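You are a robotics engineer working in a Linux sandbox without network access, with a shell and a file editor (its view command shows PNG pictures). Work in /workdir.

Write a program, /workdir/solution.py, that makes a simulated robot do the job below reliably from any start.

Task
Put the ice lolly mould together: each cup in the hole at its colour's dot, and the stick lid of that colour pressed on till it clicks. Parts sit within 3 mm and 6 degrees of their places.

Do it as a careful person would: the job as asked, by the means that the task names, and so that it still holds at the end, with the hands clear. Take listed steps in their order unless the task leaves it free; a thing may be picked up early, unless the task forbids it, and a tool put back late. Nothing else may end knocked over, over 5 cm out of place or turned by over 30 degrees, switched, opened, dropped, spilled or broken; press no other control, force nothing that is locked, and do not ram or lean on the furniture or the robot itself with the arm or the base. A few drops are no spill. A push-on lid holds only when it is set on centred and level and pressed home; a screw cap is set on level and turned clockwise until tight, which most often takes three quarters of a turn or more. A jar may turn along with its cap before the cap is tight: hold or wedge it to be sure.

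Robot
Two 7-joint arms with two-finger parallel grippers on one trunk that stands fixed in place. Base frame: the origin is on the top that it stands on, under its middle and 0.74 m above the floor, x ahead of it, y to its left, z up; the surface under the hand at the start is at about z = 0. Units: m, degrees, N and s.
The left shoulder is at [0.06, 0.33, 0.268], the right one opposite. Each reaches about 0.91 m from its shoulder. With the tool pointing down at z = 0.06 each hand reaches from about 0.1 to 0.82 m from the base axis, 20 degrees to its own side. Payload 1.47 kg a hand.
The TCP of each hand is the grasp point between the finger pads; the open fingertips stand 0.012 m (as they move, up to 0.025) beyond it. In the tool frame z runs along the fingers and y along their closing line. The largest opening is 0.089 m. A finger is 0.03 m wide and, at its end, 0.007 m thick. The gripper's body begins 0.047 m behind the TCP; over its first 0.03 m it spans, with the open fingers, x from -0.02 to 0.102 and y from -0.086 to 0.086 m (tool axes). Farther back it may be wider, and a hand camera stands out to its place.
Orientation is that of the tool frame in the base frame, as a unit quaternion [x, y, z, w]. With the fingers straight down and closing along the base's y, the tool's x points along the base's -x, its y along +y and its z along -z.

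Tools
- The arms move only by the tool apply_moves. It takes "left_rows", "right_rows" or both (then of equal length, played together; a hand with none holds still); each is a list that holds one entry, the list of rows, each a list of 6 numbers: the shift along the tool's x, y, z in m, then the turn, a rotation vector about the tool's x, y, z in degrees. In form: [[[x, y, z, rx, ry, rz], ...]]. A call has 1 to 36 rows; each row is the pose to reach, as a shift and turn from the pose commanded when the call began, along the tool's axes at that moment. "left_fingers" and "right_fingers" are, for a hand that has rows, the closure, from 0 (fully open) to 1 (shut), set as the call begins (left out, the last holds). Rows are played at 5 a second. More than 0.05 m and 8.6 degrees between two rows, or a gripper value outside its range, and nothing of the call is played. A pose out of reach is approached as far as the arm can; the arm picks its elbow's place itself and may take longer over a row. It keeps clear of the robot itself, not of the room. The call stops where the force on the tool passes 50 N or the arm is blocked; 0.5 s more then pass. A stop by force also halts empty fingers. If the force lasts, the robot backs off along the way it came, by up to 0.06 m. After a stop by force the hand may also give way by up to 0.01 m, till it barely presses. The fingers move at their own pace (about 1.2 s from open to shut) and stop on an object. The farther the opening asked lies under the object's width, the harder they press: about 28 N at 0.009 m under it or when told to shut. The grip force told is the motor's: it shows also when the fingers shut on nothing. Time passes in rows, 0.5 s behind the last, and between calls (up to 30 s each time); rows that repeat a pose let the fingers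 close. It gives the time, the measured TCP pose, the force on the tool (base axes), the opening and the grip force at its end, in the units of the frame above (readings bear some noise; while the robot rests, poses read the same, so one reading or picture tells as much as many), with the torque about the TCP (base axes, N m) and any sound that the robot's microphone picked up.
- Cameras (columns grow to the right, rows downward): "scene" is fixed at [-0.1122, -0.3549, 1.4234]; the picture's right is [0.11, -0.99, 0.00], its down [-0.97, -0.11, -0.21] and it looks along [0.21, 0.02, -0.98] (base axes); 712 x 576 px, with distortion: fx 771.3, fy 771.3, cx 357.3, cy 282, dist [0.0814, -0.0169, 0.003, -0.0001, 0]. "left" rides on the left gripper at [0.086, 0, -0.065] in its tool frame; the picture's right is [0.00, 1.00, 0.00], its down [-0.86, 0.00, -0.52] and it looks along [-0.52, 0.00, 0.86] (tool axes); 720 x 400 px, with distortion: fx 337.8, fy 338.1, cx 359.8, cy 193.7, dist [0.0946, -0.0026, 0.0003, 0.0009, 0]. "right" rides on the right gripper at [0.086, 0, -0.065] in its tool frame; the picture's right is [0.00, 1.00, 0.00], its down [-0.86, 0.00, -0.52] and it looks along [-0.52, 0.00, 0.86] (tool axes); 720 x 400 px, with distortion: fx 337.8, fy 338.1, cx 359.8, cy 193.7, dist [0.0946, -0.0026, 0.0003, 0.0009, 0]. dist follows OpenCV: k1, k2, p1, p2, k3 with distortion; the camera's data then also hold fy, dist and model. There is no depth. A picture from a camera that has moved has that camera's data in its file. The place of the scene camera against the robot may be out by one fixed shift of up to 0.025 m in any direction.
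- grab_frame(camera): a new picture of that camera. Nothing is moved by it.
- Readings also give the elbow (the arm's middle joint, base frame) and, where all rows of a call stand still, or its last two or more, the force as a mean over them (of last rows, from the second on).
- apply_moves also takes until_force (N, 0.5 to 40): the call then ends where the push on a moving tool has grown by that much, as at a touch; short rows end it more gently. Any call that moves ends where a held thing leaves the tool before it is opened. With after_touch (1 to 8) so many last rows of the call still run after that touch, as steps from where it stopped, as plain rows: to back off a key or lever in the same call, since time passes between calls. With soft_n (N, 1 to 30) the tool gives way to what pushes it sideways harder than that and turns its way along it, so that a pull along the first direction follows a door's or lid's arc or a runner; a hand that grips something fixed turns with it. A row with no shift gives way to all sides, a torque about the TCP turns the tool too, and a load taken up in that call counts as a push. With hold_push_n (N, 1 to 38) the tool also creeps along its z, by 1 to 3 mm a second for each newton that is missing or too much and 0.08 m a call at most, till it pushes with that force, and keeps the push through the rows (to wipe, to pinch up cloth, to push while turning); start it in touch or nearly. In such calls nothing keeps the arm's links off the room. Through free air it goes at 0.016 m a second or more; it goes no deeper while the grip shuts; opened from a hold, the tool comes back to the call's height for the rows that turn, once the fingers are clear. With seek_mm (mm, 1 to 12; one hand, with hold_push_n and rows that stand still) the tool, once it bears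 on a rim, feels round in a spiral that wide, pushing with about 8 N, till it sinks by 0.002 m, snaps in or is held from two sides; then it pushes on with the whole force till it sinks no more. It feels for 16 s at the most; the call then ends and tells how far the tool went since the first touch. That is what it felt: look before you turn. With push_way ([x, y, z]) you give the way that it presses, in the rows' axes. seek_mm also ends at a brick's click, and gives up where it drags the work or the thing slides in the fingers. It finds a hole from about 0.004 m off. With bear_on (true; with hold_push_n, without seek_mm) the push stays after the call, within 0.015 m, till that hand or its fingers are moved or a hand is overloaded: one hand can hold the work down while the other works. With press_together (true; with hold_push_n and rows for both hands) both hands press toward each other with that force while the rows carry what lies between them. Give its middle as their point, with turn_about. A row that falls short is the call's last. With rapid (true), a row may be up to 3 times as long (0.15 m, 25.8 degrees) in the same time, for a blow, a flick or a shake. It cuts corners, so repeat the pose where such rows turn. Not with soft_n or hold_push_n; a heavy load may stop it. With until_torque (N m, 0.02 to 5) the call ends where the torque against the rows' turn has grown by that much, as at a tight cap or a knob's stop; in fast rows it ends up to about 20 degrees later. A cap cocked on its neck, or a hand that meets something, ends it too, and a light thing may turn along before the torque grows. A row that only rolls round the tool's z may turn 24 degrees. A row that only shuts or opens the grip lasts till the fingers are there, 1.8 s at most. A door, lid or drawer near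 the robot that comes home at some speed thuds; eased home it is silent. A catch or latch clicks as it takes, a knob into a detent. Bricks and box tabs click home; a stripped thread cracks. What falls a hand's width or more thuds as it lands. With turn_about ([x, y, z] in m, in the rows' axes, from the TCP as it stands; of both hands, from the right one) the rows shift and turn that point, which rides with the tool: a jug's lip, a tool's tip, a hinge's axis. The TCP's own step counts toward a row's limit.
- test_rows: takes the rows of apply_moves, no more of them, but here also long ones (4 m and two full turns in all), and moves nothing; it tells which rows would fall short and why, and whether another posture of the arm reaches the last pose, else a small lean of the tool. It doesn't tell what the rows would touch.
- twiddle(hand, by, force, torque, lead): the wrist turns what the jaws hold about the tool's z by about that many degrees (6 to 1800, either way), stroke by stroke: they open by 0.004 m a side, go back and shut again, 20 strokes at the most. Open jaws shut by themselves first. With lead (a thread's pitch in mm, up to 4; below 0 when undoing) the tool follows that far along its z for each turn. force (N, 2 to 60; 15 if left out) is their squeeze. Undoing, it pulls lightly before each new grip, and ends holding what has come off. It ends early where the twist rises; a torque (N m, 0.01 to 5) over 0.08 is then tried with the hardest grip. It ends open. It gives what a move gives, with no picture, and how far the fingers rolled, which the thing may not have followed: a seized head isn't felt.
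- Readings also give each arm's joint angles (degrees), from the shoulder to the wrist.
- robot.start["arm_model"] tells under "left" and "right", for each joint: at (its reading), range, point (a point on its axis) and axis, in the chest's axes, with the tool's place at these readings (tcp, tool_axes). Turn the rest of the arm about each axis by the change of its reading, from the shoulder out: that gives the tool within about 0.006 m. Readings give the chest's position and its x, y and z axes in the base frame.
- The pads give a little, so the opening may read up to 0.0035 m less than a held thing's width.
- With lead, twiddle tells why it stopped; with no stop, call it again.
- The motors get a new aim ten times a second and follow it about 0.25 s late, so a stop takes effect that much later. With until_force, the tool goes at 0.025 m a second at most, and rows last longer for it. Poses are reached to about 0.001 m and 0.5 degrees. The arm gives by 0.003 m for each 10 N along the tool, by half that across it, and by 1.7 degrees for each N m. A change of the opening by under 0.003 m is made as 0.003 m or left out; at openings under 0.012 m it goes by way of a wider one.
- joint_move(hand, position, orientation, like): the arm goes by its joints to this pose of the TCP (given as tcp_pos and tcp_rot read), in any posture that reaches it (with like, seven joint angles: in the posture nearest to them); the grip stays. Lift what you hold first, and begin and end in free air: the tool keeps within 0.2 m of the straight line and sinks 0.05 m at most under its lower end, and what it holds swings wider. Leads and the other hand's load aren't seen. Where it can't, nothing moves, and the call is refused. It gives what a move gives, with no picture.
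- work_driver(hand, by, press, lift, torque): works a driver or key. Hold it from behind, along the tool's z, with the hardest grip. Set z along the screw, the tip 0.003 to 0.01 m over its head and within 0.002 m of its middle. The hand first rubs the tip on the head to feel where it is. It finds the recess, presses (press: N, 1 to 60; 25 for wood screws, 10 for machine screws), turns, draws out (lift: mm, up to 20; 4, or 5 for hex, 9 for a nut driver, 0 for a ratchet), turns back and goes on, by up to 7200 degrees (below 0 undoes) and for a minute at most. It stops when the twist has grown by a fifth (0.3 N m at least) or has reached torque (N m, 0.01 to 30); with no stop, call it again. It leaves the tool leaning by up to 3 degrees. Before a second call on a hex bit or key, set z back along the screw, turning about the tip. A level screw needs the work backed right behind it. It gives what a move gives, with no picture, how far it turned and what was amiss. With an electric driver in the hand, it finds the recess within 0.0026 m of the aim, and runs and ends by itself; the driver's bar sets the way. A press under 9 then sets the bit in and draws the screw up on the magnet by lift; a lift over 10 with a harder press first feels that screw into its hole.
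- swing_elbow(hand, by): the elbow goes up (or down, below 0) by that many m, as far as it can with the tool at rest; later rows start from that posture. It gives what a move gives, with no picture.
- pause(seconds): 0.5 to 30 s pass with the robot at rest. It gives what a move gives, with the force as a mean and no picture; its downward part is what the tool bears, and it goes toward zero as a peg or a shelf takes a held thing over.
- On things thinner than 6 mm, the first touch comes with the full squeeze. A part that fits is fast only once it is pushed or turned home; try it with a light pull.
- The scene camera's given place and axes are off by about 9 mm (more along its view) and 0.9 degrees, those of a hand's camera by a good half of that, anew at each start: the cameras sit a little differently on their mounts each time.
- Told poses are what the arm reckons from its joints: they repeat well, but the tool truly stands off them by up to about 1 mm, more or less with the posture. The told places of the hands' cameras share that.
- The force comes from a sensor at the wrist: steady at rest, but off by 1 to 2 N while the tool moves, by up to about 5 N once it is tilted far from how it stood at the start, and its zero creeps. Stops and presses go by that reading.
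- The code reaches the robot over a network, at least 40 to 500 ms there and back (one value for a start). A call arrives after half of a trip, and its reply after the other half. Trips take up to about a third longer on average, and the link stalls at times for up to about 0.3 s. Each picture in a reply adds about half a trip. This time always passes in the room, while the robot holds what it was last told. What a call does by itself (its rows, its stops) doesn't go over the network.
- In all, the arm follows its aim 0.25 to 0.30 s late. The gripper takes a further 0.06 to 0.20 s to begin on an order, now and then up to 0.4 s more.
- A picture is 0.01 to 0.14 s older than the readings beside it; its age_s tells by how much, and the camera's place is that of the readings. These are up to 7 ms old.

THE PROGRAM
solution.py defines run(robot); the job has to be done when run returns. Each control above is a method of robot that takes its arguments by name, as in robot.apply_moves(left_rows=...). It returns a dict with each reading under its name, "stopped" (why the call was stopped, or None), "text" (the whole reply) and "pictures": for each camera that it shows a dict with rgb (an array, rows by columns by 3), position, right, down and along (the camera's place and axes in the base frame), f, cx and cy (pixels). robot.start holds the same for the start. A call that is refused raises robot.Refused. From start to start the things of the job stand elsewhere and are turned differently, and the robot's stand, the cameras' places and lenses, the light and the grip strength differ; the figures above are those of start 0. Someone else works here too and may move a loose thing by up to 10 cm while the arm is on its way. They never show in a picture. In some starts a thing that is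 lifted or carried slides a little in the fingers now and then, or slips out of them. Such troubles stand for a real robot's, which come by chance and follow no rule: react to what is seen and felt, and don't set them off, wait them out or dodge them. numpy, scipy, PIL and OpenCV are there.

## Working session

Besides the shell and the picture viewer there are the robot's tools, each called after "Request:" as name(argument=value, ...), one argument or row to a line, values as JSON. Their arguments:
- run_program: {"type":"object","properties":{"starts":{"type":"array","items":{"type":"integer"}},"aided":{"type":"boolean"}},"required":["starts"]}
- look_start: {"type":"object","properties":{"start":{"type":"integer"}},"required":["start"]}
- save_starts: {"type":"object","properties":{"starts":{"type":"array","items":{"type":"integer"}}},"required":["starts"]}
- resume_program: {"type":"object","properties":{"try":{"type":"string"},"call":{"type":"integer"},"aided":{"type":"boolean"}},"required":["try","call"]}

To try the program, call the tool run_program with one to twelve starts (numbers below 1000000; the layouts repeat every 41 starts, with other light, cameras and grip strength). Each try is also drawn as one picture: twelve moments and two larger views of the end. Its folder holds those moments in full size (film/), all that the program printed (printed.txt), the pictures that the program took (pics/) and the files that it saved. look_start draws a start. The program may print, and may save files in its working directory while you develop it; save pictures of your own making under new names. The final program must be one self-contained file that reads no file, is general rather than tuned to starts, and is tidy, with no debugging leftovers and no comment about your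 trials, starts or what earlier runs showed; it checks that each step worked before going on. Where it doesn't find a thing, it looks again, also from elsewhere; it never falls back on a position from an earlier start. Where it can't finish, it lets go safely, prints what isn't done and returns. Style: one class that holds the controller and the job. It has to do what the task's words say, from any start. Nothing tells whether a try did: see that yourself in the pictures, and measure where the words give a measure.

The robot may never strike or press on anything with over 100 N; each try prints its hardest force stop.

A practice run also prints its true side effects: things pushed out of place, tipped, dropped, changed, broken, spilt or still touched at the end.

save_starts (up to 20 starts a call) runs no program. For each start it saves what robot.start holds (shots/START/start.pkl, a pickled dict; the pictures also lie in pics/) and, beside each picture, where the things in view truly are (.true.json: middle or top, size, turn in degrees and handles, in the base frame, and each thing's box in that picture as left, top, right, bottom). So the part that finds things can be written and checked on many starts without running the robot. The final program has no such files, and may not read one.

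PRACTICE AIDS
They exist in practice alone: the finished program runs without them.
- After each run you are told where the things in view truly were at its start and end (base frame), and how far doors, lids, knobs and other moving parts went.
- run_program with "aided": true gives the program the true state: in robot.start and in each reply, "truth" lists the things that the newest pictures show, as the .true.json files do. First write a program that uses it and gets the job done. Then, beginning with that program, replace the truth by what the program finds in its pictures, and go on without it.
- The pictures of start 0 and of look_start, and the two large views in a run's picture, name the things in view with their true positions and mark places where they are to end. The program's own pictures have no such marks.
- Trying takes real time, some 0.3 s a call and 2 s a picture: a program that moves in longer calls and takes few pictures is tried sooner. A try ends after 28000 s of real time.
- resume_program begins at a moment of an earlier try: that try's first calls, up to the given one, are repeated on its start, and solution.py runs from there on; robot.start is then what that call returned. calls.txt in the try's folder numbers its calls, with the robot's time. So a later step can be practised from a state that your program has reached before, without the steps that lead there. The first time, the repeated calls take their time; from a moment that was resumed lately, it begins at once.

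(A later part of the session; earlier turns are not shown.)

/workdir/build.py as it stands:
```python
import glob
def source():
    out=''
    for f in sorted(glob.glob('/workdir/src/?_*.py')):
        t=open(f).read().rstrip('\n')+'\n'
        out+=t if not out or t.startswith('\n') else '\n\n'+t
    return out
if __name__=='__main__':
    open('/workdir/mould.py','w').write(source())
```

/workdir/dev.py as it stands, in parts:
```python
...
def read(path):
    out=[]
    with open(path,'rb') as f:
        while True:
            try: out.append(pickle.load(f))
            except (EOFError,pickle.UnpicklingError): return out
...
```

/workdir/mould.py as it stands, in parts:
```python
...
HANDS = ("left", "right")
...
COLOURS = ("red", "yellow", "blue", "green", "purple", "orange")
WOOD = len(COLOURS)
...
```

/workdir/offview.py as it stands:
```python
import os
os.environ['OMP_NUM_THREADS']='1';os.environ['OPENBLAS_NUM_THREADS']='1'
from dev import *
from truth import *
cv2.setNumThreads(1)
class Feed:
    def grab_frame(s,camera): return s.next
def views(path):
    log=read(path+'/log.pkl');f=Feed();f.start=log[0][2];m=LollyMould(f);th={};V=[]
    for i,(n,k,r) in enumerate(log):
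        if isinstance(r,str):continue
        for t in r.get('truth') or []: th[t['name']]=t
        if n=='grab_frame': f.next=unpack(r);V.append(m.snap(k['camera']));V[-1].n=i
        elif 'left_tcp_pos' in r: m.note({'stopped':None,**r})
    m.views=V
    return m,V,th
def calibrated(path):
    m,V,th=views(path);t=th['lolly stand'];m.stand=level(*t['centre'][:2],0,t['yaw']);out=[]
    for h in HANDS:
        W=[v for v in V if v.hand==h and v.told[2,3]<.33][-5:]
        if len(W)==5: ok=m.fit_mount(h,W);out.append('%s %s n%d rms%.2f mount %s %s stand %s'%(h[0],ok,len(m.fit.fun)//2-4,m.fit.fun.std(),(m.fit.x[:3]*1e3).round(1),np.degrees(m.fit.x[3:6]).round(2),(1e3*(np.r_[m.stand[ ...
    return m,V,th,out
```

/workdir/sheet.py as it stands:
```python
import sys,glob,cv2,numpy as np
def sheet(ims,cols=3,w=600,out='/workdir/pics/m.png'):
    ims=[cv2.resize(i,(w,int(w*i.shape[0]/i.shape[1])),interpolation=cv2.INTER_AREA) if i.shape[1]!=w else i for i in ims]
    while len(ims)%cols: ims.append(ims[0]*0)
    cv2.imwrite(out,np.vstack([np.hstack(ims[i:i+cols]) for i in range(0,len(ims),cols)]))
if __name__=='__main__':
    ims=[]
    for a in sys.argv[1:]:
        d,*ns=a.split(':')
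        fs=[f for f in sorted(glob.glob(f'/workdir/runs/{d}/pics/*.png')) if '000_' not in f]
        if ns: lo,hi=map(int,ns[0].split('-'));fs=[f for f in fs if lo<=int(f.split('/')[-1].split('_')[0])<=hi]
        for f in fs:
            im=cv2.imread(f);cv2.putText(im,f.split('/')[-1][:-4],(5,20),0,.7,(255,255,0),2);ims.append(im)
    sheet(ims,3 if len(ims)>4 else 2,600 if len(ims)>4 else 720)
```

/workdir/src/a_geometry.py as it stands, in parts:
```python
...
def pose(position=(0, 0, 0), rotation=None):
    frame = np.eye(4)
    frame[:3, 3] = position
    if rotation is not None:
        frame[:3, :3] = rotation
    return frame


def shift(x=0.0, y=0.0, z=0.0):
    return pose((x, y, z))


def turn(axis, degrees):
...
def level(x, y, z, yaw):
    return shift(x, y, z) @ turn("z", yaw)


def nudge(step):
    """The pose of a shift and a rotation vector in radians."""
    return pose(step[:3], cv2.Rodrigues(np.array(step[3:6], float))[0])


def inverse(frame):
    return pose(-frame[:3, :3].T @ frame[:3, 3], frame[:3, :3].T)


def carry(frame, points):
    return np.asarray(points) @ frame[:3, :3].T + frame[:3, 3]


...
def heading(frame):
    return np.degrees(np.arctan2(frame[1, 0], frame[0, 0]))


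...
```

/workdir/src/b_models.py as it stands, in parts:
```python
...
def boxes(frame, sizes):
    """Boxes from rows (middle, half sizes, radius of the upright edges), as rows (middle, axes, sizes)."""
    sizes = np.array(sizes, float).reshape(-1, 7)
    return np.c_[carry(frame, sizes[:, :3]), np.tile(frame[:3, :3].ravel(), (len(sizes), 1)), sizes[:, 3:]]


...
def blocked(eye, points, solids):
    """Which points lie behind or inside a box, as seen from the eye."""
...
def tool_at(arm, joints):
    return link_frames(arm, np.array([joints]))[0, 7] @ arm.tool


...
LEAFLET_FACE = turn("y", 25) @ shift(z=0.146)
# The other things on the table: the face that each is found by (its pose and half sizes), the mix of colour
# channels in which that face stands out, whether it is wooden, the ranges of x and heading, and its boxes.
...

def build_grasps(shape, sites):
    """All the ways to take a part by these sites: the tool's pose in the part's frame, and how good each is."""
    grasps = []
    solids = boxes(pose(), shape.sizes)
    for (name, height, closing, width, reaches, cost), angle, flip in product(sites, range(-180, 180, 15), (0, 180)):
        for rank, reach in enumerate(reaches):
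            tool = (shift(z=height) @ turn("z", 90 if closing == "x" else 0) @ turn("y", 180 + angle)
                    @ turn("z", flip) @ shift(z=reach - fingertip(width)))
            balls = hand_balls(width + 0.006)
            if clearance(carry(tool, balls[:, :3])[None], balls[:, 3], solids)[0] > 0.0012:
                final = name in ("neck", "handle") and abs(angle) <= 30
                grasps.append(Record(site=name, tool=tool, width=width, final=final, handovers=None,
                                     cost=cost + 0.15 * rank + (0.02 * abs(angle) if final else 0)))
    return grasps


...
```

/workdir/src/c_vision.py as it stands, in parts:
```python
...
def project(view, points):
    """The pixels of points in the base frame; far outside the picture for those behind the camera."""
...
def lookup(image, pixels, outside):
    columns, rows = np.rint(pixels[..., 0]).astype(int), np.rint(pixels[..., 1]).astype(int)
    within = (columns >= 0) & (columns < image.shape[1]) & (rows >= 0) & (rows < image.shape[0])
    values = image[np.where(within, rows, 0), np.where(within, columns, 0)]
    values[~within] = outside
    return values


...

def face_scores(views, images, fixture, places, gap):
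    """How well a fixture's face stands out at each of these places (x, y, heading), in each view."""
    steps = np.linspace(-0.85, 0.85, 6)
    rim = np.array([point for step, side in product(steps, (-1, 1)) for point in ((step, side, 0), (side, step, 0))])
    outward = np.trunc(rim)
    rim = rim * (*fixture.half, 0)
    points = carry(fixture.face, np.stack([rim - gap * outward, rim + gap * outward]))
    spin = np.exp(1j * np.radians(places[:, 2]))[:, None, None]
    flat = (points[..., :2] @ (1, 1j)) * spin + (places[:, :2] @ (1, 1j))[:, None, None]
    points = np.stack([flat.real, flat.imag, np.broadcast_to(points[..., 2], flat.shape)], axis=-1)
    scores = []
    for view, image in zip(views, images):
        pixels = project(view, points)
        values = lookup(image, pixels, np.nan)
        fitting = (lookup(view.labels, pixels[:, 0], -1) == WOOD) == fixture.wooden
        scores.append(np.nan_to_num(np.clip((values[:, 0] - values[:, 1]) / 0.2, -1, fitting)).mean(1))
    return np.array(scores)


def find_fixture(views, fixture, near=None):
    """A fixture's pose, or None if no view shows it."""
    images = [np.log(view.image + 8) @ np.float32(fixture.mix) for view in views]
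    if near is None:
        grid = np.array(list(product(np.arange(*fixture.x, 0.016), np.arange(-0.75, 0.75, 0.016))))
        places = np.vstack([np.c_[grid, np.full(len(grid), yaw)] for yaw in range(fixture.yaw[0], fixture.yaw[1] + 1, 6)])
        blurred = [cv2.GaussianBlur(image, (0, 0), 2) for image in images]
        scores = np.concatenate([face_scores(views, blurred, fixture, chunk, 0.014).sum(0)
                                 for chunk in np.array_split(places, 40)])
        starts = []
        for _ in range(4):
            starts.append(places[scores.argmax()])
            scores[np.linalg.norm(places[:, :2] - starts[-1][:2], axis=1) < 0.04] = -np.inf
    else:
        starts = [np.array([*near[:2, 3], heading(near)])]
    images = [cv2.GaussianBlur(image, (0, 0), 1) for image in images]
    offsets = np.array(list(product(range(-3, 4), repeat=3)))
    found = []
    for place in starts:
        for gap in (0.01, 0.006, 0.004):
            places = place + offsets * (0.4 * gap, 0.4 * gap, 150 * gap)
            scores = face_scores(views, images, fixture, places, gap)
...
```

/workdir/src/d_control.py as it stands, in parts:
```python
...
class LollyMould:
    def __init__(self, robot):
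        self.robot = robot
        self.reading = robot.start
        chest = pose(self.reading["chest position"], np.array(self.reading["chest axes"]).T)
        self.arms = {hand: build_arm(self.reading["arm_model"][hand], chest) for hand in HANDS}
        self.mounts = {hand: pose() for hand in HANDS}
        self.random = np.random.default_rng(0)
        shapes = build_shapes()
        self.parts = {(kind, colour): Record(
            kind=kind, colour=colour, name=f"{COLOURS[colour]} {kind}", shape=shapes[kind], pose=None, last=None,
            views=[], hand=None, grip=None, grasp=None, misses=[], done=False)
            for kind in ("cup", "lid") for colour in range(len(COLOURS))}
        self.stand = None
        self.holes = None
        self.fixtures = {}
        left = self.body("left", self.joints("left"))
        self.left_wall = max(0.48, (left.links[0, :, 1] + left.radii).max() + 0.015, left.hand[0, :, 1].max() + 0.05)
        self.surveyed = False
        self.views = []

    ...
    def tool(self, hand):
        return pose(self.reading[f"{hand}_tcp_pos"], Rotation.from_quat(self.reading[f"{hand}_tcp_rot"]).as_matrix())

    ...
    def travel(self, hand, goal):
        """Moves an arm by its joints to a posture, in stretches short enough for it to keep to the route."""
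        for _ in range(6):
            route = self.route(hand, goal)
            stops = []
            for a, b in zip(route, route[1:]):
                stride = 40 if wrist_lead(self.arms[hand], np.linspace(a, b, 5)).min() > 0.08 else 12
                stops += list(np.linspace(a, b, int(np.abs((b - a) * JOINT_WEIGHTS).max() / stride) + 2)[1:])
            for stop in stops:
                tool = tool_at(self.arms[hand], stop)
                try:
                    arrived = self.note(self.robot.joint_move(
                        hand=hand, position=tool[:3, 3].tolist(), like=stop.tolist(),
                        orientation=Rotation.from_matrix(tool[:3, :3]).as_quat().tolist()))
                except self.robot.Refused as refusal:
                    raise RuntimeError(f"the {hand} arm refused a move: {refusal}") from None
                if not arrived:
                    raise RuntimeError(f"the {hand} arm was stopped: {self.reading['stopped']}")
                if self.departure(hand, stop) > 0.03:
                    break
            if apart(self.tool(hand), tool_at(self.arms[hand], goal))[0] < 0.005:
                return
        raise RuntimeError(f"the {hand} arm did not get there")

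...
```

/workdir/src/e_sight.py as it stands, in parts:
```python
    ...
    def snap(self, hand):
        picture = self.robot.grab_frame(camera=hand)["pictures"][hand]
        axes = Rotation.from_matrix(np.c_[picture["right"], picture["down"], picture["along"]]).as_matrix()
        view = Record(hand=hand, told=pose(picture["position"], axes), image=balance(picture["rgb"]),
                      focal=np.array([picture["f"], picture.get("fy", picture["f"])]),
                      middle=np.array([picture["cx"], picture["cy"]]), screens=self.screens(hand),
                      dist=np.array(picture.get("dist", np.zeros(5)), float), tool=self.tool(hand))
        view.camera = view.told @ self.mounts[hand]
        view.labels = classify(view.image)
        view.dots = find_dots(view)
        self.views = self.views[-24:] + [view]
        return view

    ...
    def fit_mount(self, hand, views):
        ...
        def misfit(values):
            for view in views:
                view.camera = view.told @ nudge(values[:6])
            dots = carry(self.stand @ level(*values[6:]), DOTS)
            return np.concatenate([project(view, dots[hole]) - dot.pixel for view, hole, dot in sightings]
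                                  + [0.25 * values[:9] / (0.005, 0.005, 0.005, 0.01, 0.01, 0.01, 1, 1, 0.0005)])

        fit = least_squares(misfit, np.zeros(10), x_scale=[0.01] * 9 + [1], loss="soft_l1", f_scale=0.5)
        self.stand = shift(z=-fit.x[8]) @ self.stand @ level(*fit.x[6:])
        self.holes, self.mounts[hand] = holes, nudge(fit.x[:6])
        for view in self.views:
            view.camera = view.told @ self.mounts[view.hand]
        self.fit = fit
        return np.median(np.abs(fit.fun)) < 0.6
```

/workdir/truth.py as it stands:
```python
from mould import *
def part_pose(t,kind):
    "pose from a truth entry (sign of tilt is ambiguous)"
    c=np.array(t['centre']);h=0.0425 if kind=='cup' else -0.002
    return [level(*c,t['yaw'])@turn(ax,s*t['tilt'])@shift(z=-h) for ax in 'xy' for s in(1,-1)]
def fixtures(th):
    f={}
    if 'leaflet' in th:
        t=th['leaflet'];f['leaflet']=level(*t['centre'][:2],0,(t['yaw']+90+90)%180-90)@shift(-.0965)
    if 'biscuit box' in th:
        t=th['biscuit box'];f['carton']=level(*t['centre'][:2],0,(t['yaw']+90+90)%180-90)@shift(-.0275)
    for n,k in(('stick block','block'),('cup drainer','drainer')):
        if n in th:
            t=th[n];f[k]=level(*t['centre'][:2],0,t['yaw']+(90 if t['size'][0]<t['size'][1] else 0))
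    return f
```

View /workdir/pics/m.png

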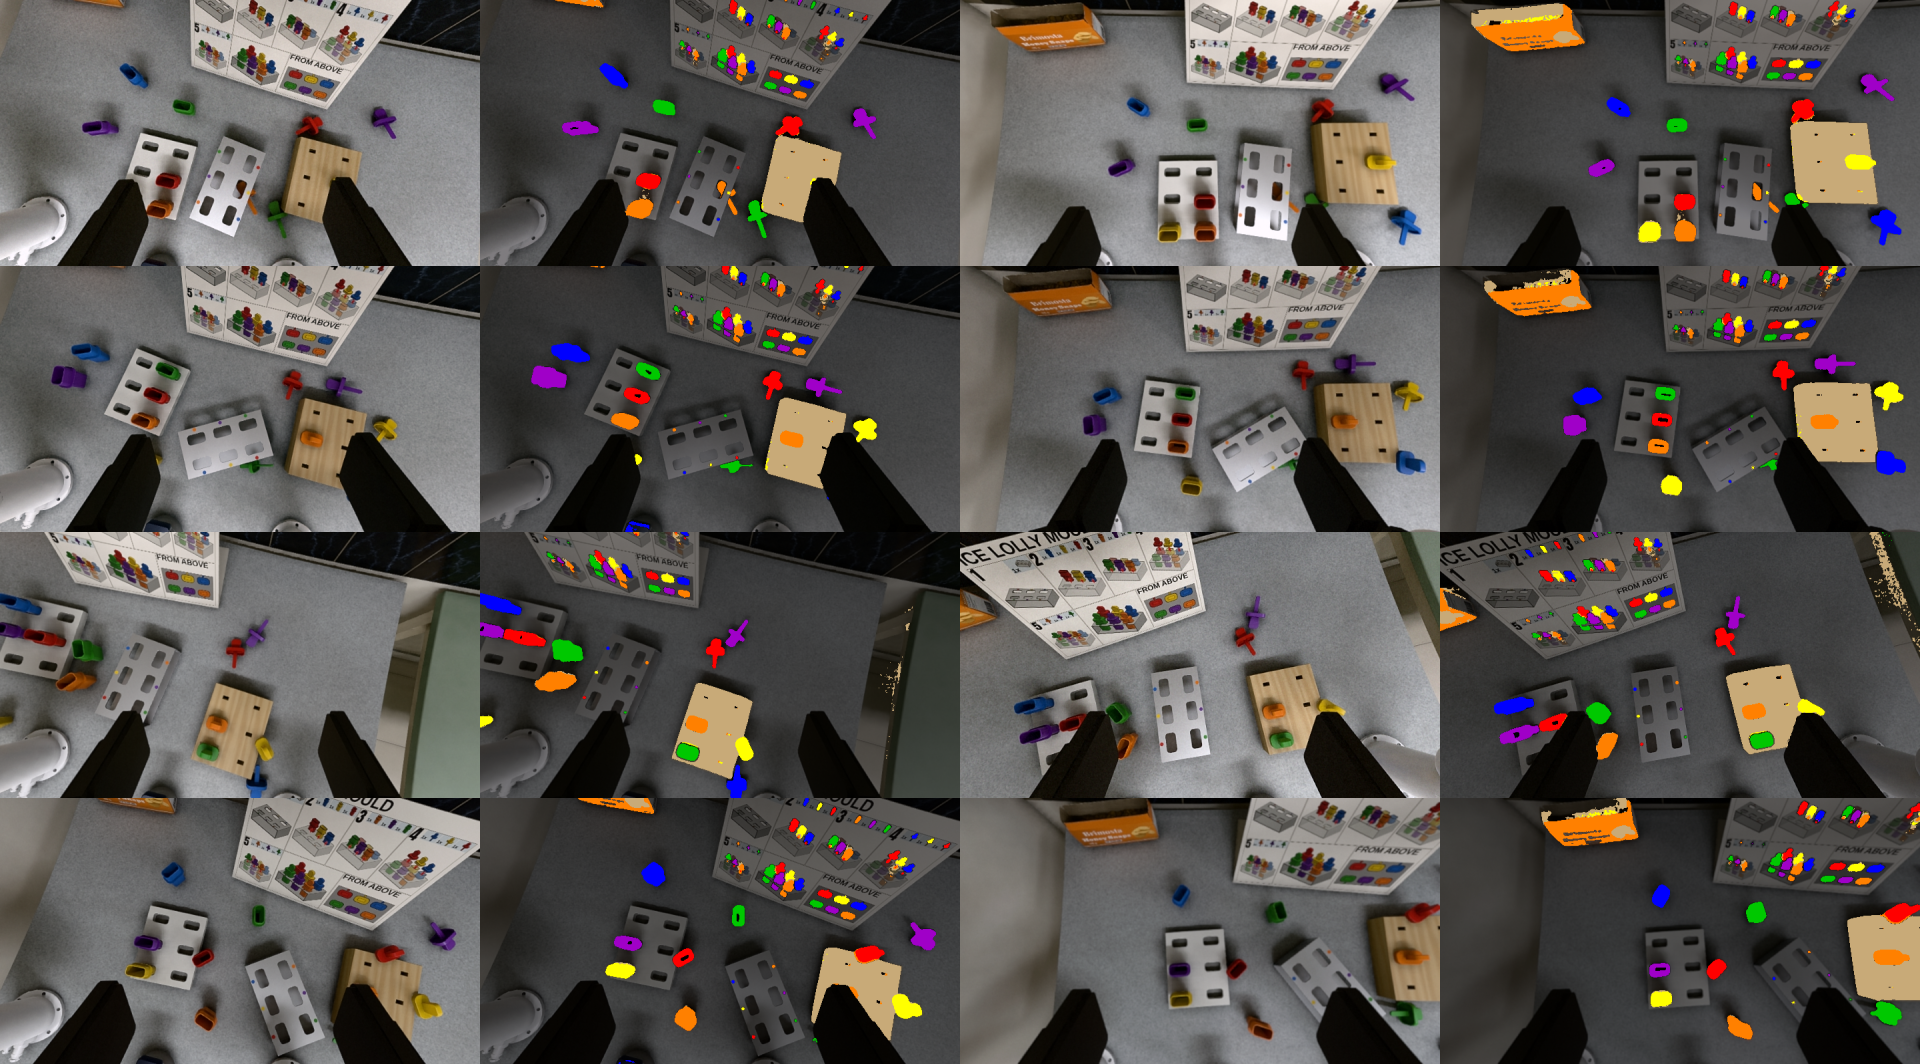

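```bash
cd /workdir; python - <<'EOF'
s=open('/workdir/src/c_vision.py').read()
a=s.index("def face_scores");
s=s[:a]+'''def face_scores(views, images, fixture, places, gap):
    """How well a fixture's face stands out at each of these places (x, y, heading), in each view."""
    steps = np.linspace(-0.85, 0.85, 6)
    rim = np.array([point for step, side in product(steps, (-1, 1)) for point in ((step, side, 0), (side, step, 0))])
    pairs = [(point * (*fixture.half, 0) - gap * np.trunc(point), point * (*fixture.half, 0) + gap * np.trunc(point))
             for point in rim] + [((x + side, y, 0), (x, y, 0)) for x, y in fixture.slots for side in (-0.022, 0.022)]
    points = carry(fixture.face, pairs)
    spin = np.exp(1j * np.radians(places[:, 2]))[:, None, None]
    flat = (points[..., :2] @ (1, 1j)) * spin + (places[:, :2] @ (1, 1j))[:, None, None]
    points = np.stack([flat.real, flat.imag, np.broadcast_to(points[..., 2], flat.shape)], axis=-1)
    scores = []
    for view, image in zip(views, images):
        pixels = project(view, points)
        values = lookup(image, pixels, np.nan)
        fitting = lookup(view.labels, pixels[:, :, 0], -2) == fixture.label
        scores.append(np.nan_to_num(np.clip((values[..., 0] - values[..., 1]) / 0.2, -1, fitting)).mean(1))
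    return np.array(scores)


def find_fixture(views, fixture):
    """A fixture's pose, or None if no view shows it."""
    def prepared(blur):
        for view in views:
            image = cv2.GaussianBlur(np.log(view.image + 8) @ np.float32(fixture.mix), (0, 0), blur)
            foreign = (view.labels >= 0) & (view.labels != fixture.label)
            dark = cv2.erode((view.image.max(2) < 0.3 * np.median(view.image)).astype(np.uint8), np.ones((5, 5)))
            yield np.where(foreign | (cv2.dilate(dark, np.ones((11, 11))) > 0), np.nan, image)

    grid = np.array(list(product(np.arange(*fixture.x, 0.014), np.arange(-0.7, 0.7, 0.014))))
    turns = [np.c_[grid, np.full(len(grid), yaw)] for yaw in range(fixture.yaw[0], fixture.yaw[1] + 1, 6)]
    images = list(prepared(1.5))
    places = np.vstack(turns)
    scores = np.concatenate([face_scores(views, images, fixture, chunk, 0.011).sum(0) for chunk in turns])
    images = list(prepared(0.8))
    offsets = np.array(list(product(range(-3, 4), repeat=3)))
    found = []
    for _ in range(5):
        place = places[scores.argmax()]
        scores[np.linalg.norm((places - place) * (1, 1, 0.002), axis=1) < 0.035] = -np.inf
        for gap in (0.009, 0.005, 0.003):
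            close = place + offsets * (0.4 * gap, 0.4 * gap, 150 * gap)
            fine = face_scores(views, images, fixture, close, gap)
            weights = np.exp(20 * (fine.sum(0) - fine.sum(0).max()))
            place = weights @ close / weights.sum()
        found.append((fine.sum(0).max(), fine.max(), level(*place[:2], 0, place[2])))
    _, best, frame = max(found, key=lambda entry: entry[0])
    find_fixture.info = np.round(sorted([f[:2] for f in found])[::-1][:2], 2).tolist()
    return frame if best > 0.25 else None


def find_table_edge(view):
    """The y of the table's left edge, where its bluish grey ends, or None."""
    x, y = np.meshgrid(np.arange(0.1, 0.68, 0.004), np.arange(0.3, 1.0, 0.004), indexing="ij")
    tones = np.log(cv2.GaussianBlur(view.image, (0, 0), 1.5) + 8)
    blueness = lookup(tones[..., 2] - tones[..., 0], project(view, np.stack([x, y, 0 * x], axis=-1)), np.nan)
    steps = np.clip(np.nan_to_num(blueness[:, :-6] - blueness[:, 6:]), -0.2, 0.2)
    profile = np.percentile(cv2.blur(steps, (5, 9)), 40, axis=0)
    return y[0, profile.argmax() + 3] if profile.max() > 0.04 else None
'''
open('/workdir/src/c_vision.py','w').write(s)
s=open('/workdir/src/b_models.py').read()
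a=s.index("# The other things on the table");b=s.index("def build_grasps")
s=s[:a]+'''# The other things on the table. Each is found by a face: its pose, half sizes and dark slots, its colour label and
# the mix of colour channels in which it stands out. Then come the ranges of x and heading, and the thing's boxes.
FIXTURES = {
    "leaflet": Record(face=LEAFLET_FACE @ turn("y", -90), half=(0.146, 0.21), slots=[], label=-1, mix=(0.5, 0.5, 0),
                      x=(0.42, 0.62), yaw=(-18, 18),
                      solids=[(LEAFLET_FACE, (0.02, 0, 0, 0.021, 0.212, 0.148, 0)),
                              (pose(), (0.13, 0, 0.08, 0.065, 0.212, 0.08, 0))]),
    "block": Record(face=shift(z=0.056), half=(0.1, 0.08), slots=[], label=WOOD, mix=(1.5, 0, -0.8),
                    x=(0.1, 0.56), yaw=(-90, 84), solids=[(pose(), (0, 0, 0.028, 0.1, 0.08, 0.028, 0))]),
    "drainer": Record(face=shift(z=0.024), half=(0.1, 0.08), slots=list(product((-0.07, 0, 0.07), (-0.043, 0.043))),
                      label=-1, mix=(0.4, 0.4, 0.2), x=(0.1, 0.56), yaw=(-90, 84),
                      solids=[(pose(), (0, 0, 0.012, 0.1, 0.08, 0.012, 0))]),
    "carton": Record(face=shift(z=0.055) @ turn("y", -90), half=(0.055, 0.1075), slots=[],
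                     label=COLOURS.index("orange"), mix=(0.5, 0, -0.35), x=(0.54, 0.7), yaw=(-24, 24),
                     solids=[(pose(), (0.028, 0, 0.06, 0.035, 0.115, 0.06, 0))])}


'''+s[b:]
open('/workdir/src/b_models.py','w').write(s)

s=open('/workdir/src/e_sight.py').read()
s=s.replace("1, 1, 0.0005)])","1, 1, 0.0015)])")
s=s.replace('''        self.holes, self.mounts[hand] = holes, nudge(fit.x[:6])
        for view in self.views:
            view.camera = view.told @ self.mounts[view.hand]
''','''        self.holes, self.mounts[hand], self.sags[hand] = holes, nudge(fit.x[:6]), shift(z=-fit.x[8])
        for view in self.views:
            view.camera = self.sags[view.hand] @ view.told @ self.mounts[view.hand]
''')
s=s.replace("view.camera = view.told @ self.mounts[hand]","view.camera = self.sags[hand] @ view.told @ self.mounts[hand]")
open('/workdir/src/e_sight.py','w').write(s)
s=open('/workdir/src/d_control.py').read()
s=s.replace('''        self.random =''','''        self.sags = {hand: pose() for hand in HANDS}
        self.random =''')
s=s.replace('''        return pose(self.reading[f"{hand}_tcp_pos"], Rotation.from_quat(self.reading[f"{hand}_tcp_rot"]).as_matrix())''','''        axes = Rotation.from_quat(self.reading[f"{hand}_tcp_rot"]).as_matrix()
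        return self.sags[hand] @ pose(self.reading[f"{hand}_tcp_pos"], axes)''')
s=s.replace("tool_at(self.arms[hand], goal))[0] < 0.005","tool_at(self.arms[hand], goal))[0] < 0.008")
open('/workdir/src/d_control.py','w').write(s)
EOF
cat > /tmp/t.py <<'EOF'
import sys;sys.path.insert(0,'/workdir')
from offview import *
for s in sys.argv[1:]:
    m,V,th,out=calibrated(f'/workdir/runs/012_start{s}');F=fixtures(th);o='';t=time.time();W=[v for v in V if v.told[2,3]>.35]
    for n,fx in FIXTURES.items():
        T=find_fixture(W,fx)
        o+=' %s %s%s'%(n[:4],None if T is None else '?' if n not in F else np.r_[(T-F[n])[:2,3]*1e3,(heading(T)-heading(F[n])+90)%180-90].round().astype(int),find_fixture.info)
    print(s,o,'edge %.3f'%find_table_edge(V[3]),len(W),'%.0fs'%(time.time()-t),[round(1e3*m.sags[h][2,3],1) for h in HANDS])
EOF
python build.py; python /tmp/t.py 1 2 8 11 > /tmp/a.txt & python /tmp/t.py 20 27 29 31; wait; cat /tmp/a.txt
```

```text
20  leaf [ 4 -2  0][[2.809999942779541, 0.6100000143051147], [1.5800000429153442, 0.3199999928474426]] bloc [-1  0 -1][[3.8299999237060547, 0.8799999952316284], [2.200000047683716, 0.5099999904632568]] drai [-1  0  0][[3.1600000858306885, 0.7599999904632568], [1.9700000286102295, 0.4699999988079071]] cart [7 3 0][[1.8600000143051147, 0.7699999809265137], [0.9100000262260437, 0.41999998688697815]] edge 0.592 10 12s [np.float64(-0.1), np.float64(-1.5)]
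27  leaf [1 0 1][[3.009999990463257, 0.6200000047683716], [1.600000023841858, 0.36000001430511475]] bloc [0 0 0][[3.75, 0.8199999928474426], [1.8799999952316284, 0.5199999809265137]] drai [-2  2 -1][[4.170000076293945, 0.7699999809265137], [2.9200000762939453, 0.5799999833106995]] cart [ 6  3 -1][[2.4000000953674316, 0.8299999833106995], [1.149999976158142, 0.4399999976158142]] edge 0.592 11 12s [np.float64(0.8), np.float64(-1.5)]
29  leaf [4 0 0][[2.8399999141693115, 0.7099999785423279], [1.399999976158142, 0.41999998688697815]] bloc [ 0  1 -1][[3.9800000190734863, 0.9599999785423279], [2.180000066757202, 0.4699999988079071]] drai [0 0 0][[3.630000114440918, 0.8600000143051147], [2.3299999237060547, 0.5]] cart [ 7  1 -1][[1.8700000047683716, 0.7900000214576721], [0.8799999952316284, 0.4099999964237213]] edge 0.692 11 12s [np.float64(0.6), np.float64(-1.9)]
31  leaf [ 5 -2  1][[3.0, 0.7400000095367432], [1.440000057220459, 0.3799999952316284]] bloc [ 0 -1  0][[3.6700000762939453, 0.9599999785423279], [2.140000104904175, 0.41999998688697815]] drai [1 1 0][[2.890000104904175, 0.6499999761581421], [1.6200000047683716, 0.4300000071525574]] cart ?[[0.8199999928474426, 0.4099999964237213], [0.7200000286102295, 0.36000001430511475]] edge 0.840 12 13s [np.float64(0.1), np.float64(-2.3)]
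1  leaf [ 4 -2  0][[2.630000114440918, 0.6600000262260437], [1.2599999904632568, 0.3700000047683716]] bloc [ 1 -1 -1][[3.5299999713897705, 0.8799999952316284], [1.9600000381469727, 0.550000011920929]] drai [-2  0  0][[3.359999895095825, 0.6100000143051147], [1.659999966621399, 0.3799999952316284]] cart [ 7  2 -1][[2.1600000858306885, 0.75], [1.1299999952316284, 0.44999998807907104]] edge 0.440 12 14s [np.float64(-0.0), np.float64(-0.6)]
2  leaf [ 3 -1  1][[2.7799999713897705, 0.6299999952316284], [1.5099999904632568, 0.3799999952316284]] bloc [0 1 0][[3.0299999713897705, 0.8299999833106995], [2.490000009536743, 0.7300000190734863]] drai [-3 -1  0][[3.619999885559082, 0.7200000286102295], [2.3399999141693115, 0.46000000834465027]] cart [4 4 0][[1.5199999809265137, 0.8199999928474426], [0.699999988079071, 0.36000001430511475]] edge 0.540 11 12s [np.float64(0.6), np.float64(-1.3)]
8  leaf [2 1 0][[2.109999895095825, 0.7099999785423279], [0.949999988079071, 0.30000001192092896]] bloc [-2  1  0][[2.4600000381469727, 0.75], [1.4600000381469727, 0.6499999761581421]] drai [-1  0  0][[3.9000000953674316, 0.6800000071525574], [2.700000047683716, 0.5099999904632568]] cart [ 6  2 -1][[2.25, 0.7099999785423279], [1.2000000476837158, 0.46000000834465027]] edge 0.440 10 11s [np.float64(1.4), np.float64(0.0)]
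11  leaf [ 4 -1  0][[3.0, 0.7300000190734863], [1.5299999713897705, 0.4000000059604645]] bloc [-1 -1 -1][[3.7799999713897705, 0.8299999833106995], [2.7899999618530273, 0.6299999952316284]] drai [ 1  0 -1][[4.010000228881836, 0.8899999856948853], [2.359999895095825, 0.49000000953674316]] cart ?[[1.4900000095367432, 0.7799999713897705], [0.8500000238418579, 0.3499999940395355]] edge 0.744 11 12s [np.float64(0.3), np.float64(-1.8)]
```

```bash
cd /workdir; cat > /tmp/t.py <<'EOF'
import sys;sys.path.insert(0,'/workdir')
from offview import *
from sheet import sheet
ims=[]
for s in ('012_start20','012_start27','012_start29','011_start17'):
    m,V,th,out=calibrated(f'/workdir/runs/{s}')
    name={'20':'orange stick lid','27':'green stick lid','29':'red lolly cup','17':'orange stick lid'}[s[-2:]];c=np.array(th[name]['centre']);print(th[name]['tilt'],carry(inverse(m.stand),c))
    sc=[]
    for v in V:
        u=project(v,c);d=np.linalg.norm(v.camera[:3,3]-c);side=carry(inverse(m.stand),v.camera[:3,3])[1]*np.sign(carry(inverse(m.stand),c)[1])/d
        if 40<u[0]<680 and 30<u[1]<370 and not blocked(v.camera[:3,3],c[None],v.screens)[0]: sc.append((side-d,v,u,d))
    for _,v,u,d in sorted(sc,key=lambda a:-a[0])[:4]:
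        k=450/(.24/d*338)
        im=v.image.copy()
        ims.append(cv2.warpAffine((im[...,::-1]*1.3).clip(0,255).astype(np.uint8),np.array([[k,0,225-k*u[0]],[0,k,160-k*u[1]]]),(450,320),flags=cv2.INTER_CUBIC))
sheet(ims,4,450)
EOF
python /tmp/t.py
```

```text
108 [0.0187 0.062  0.025 ]
117 [-0.0629  0.0795  0.03  ]
82 [0.0016 0.0966 0.015 ]
117 [-0.0176  0.0562  0.035 ]
```

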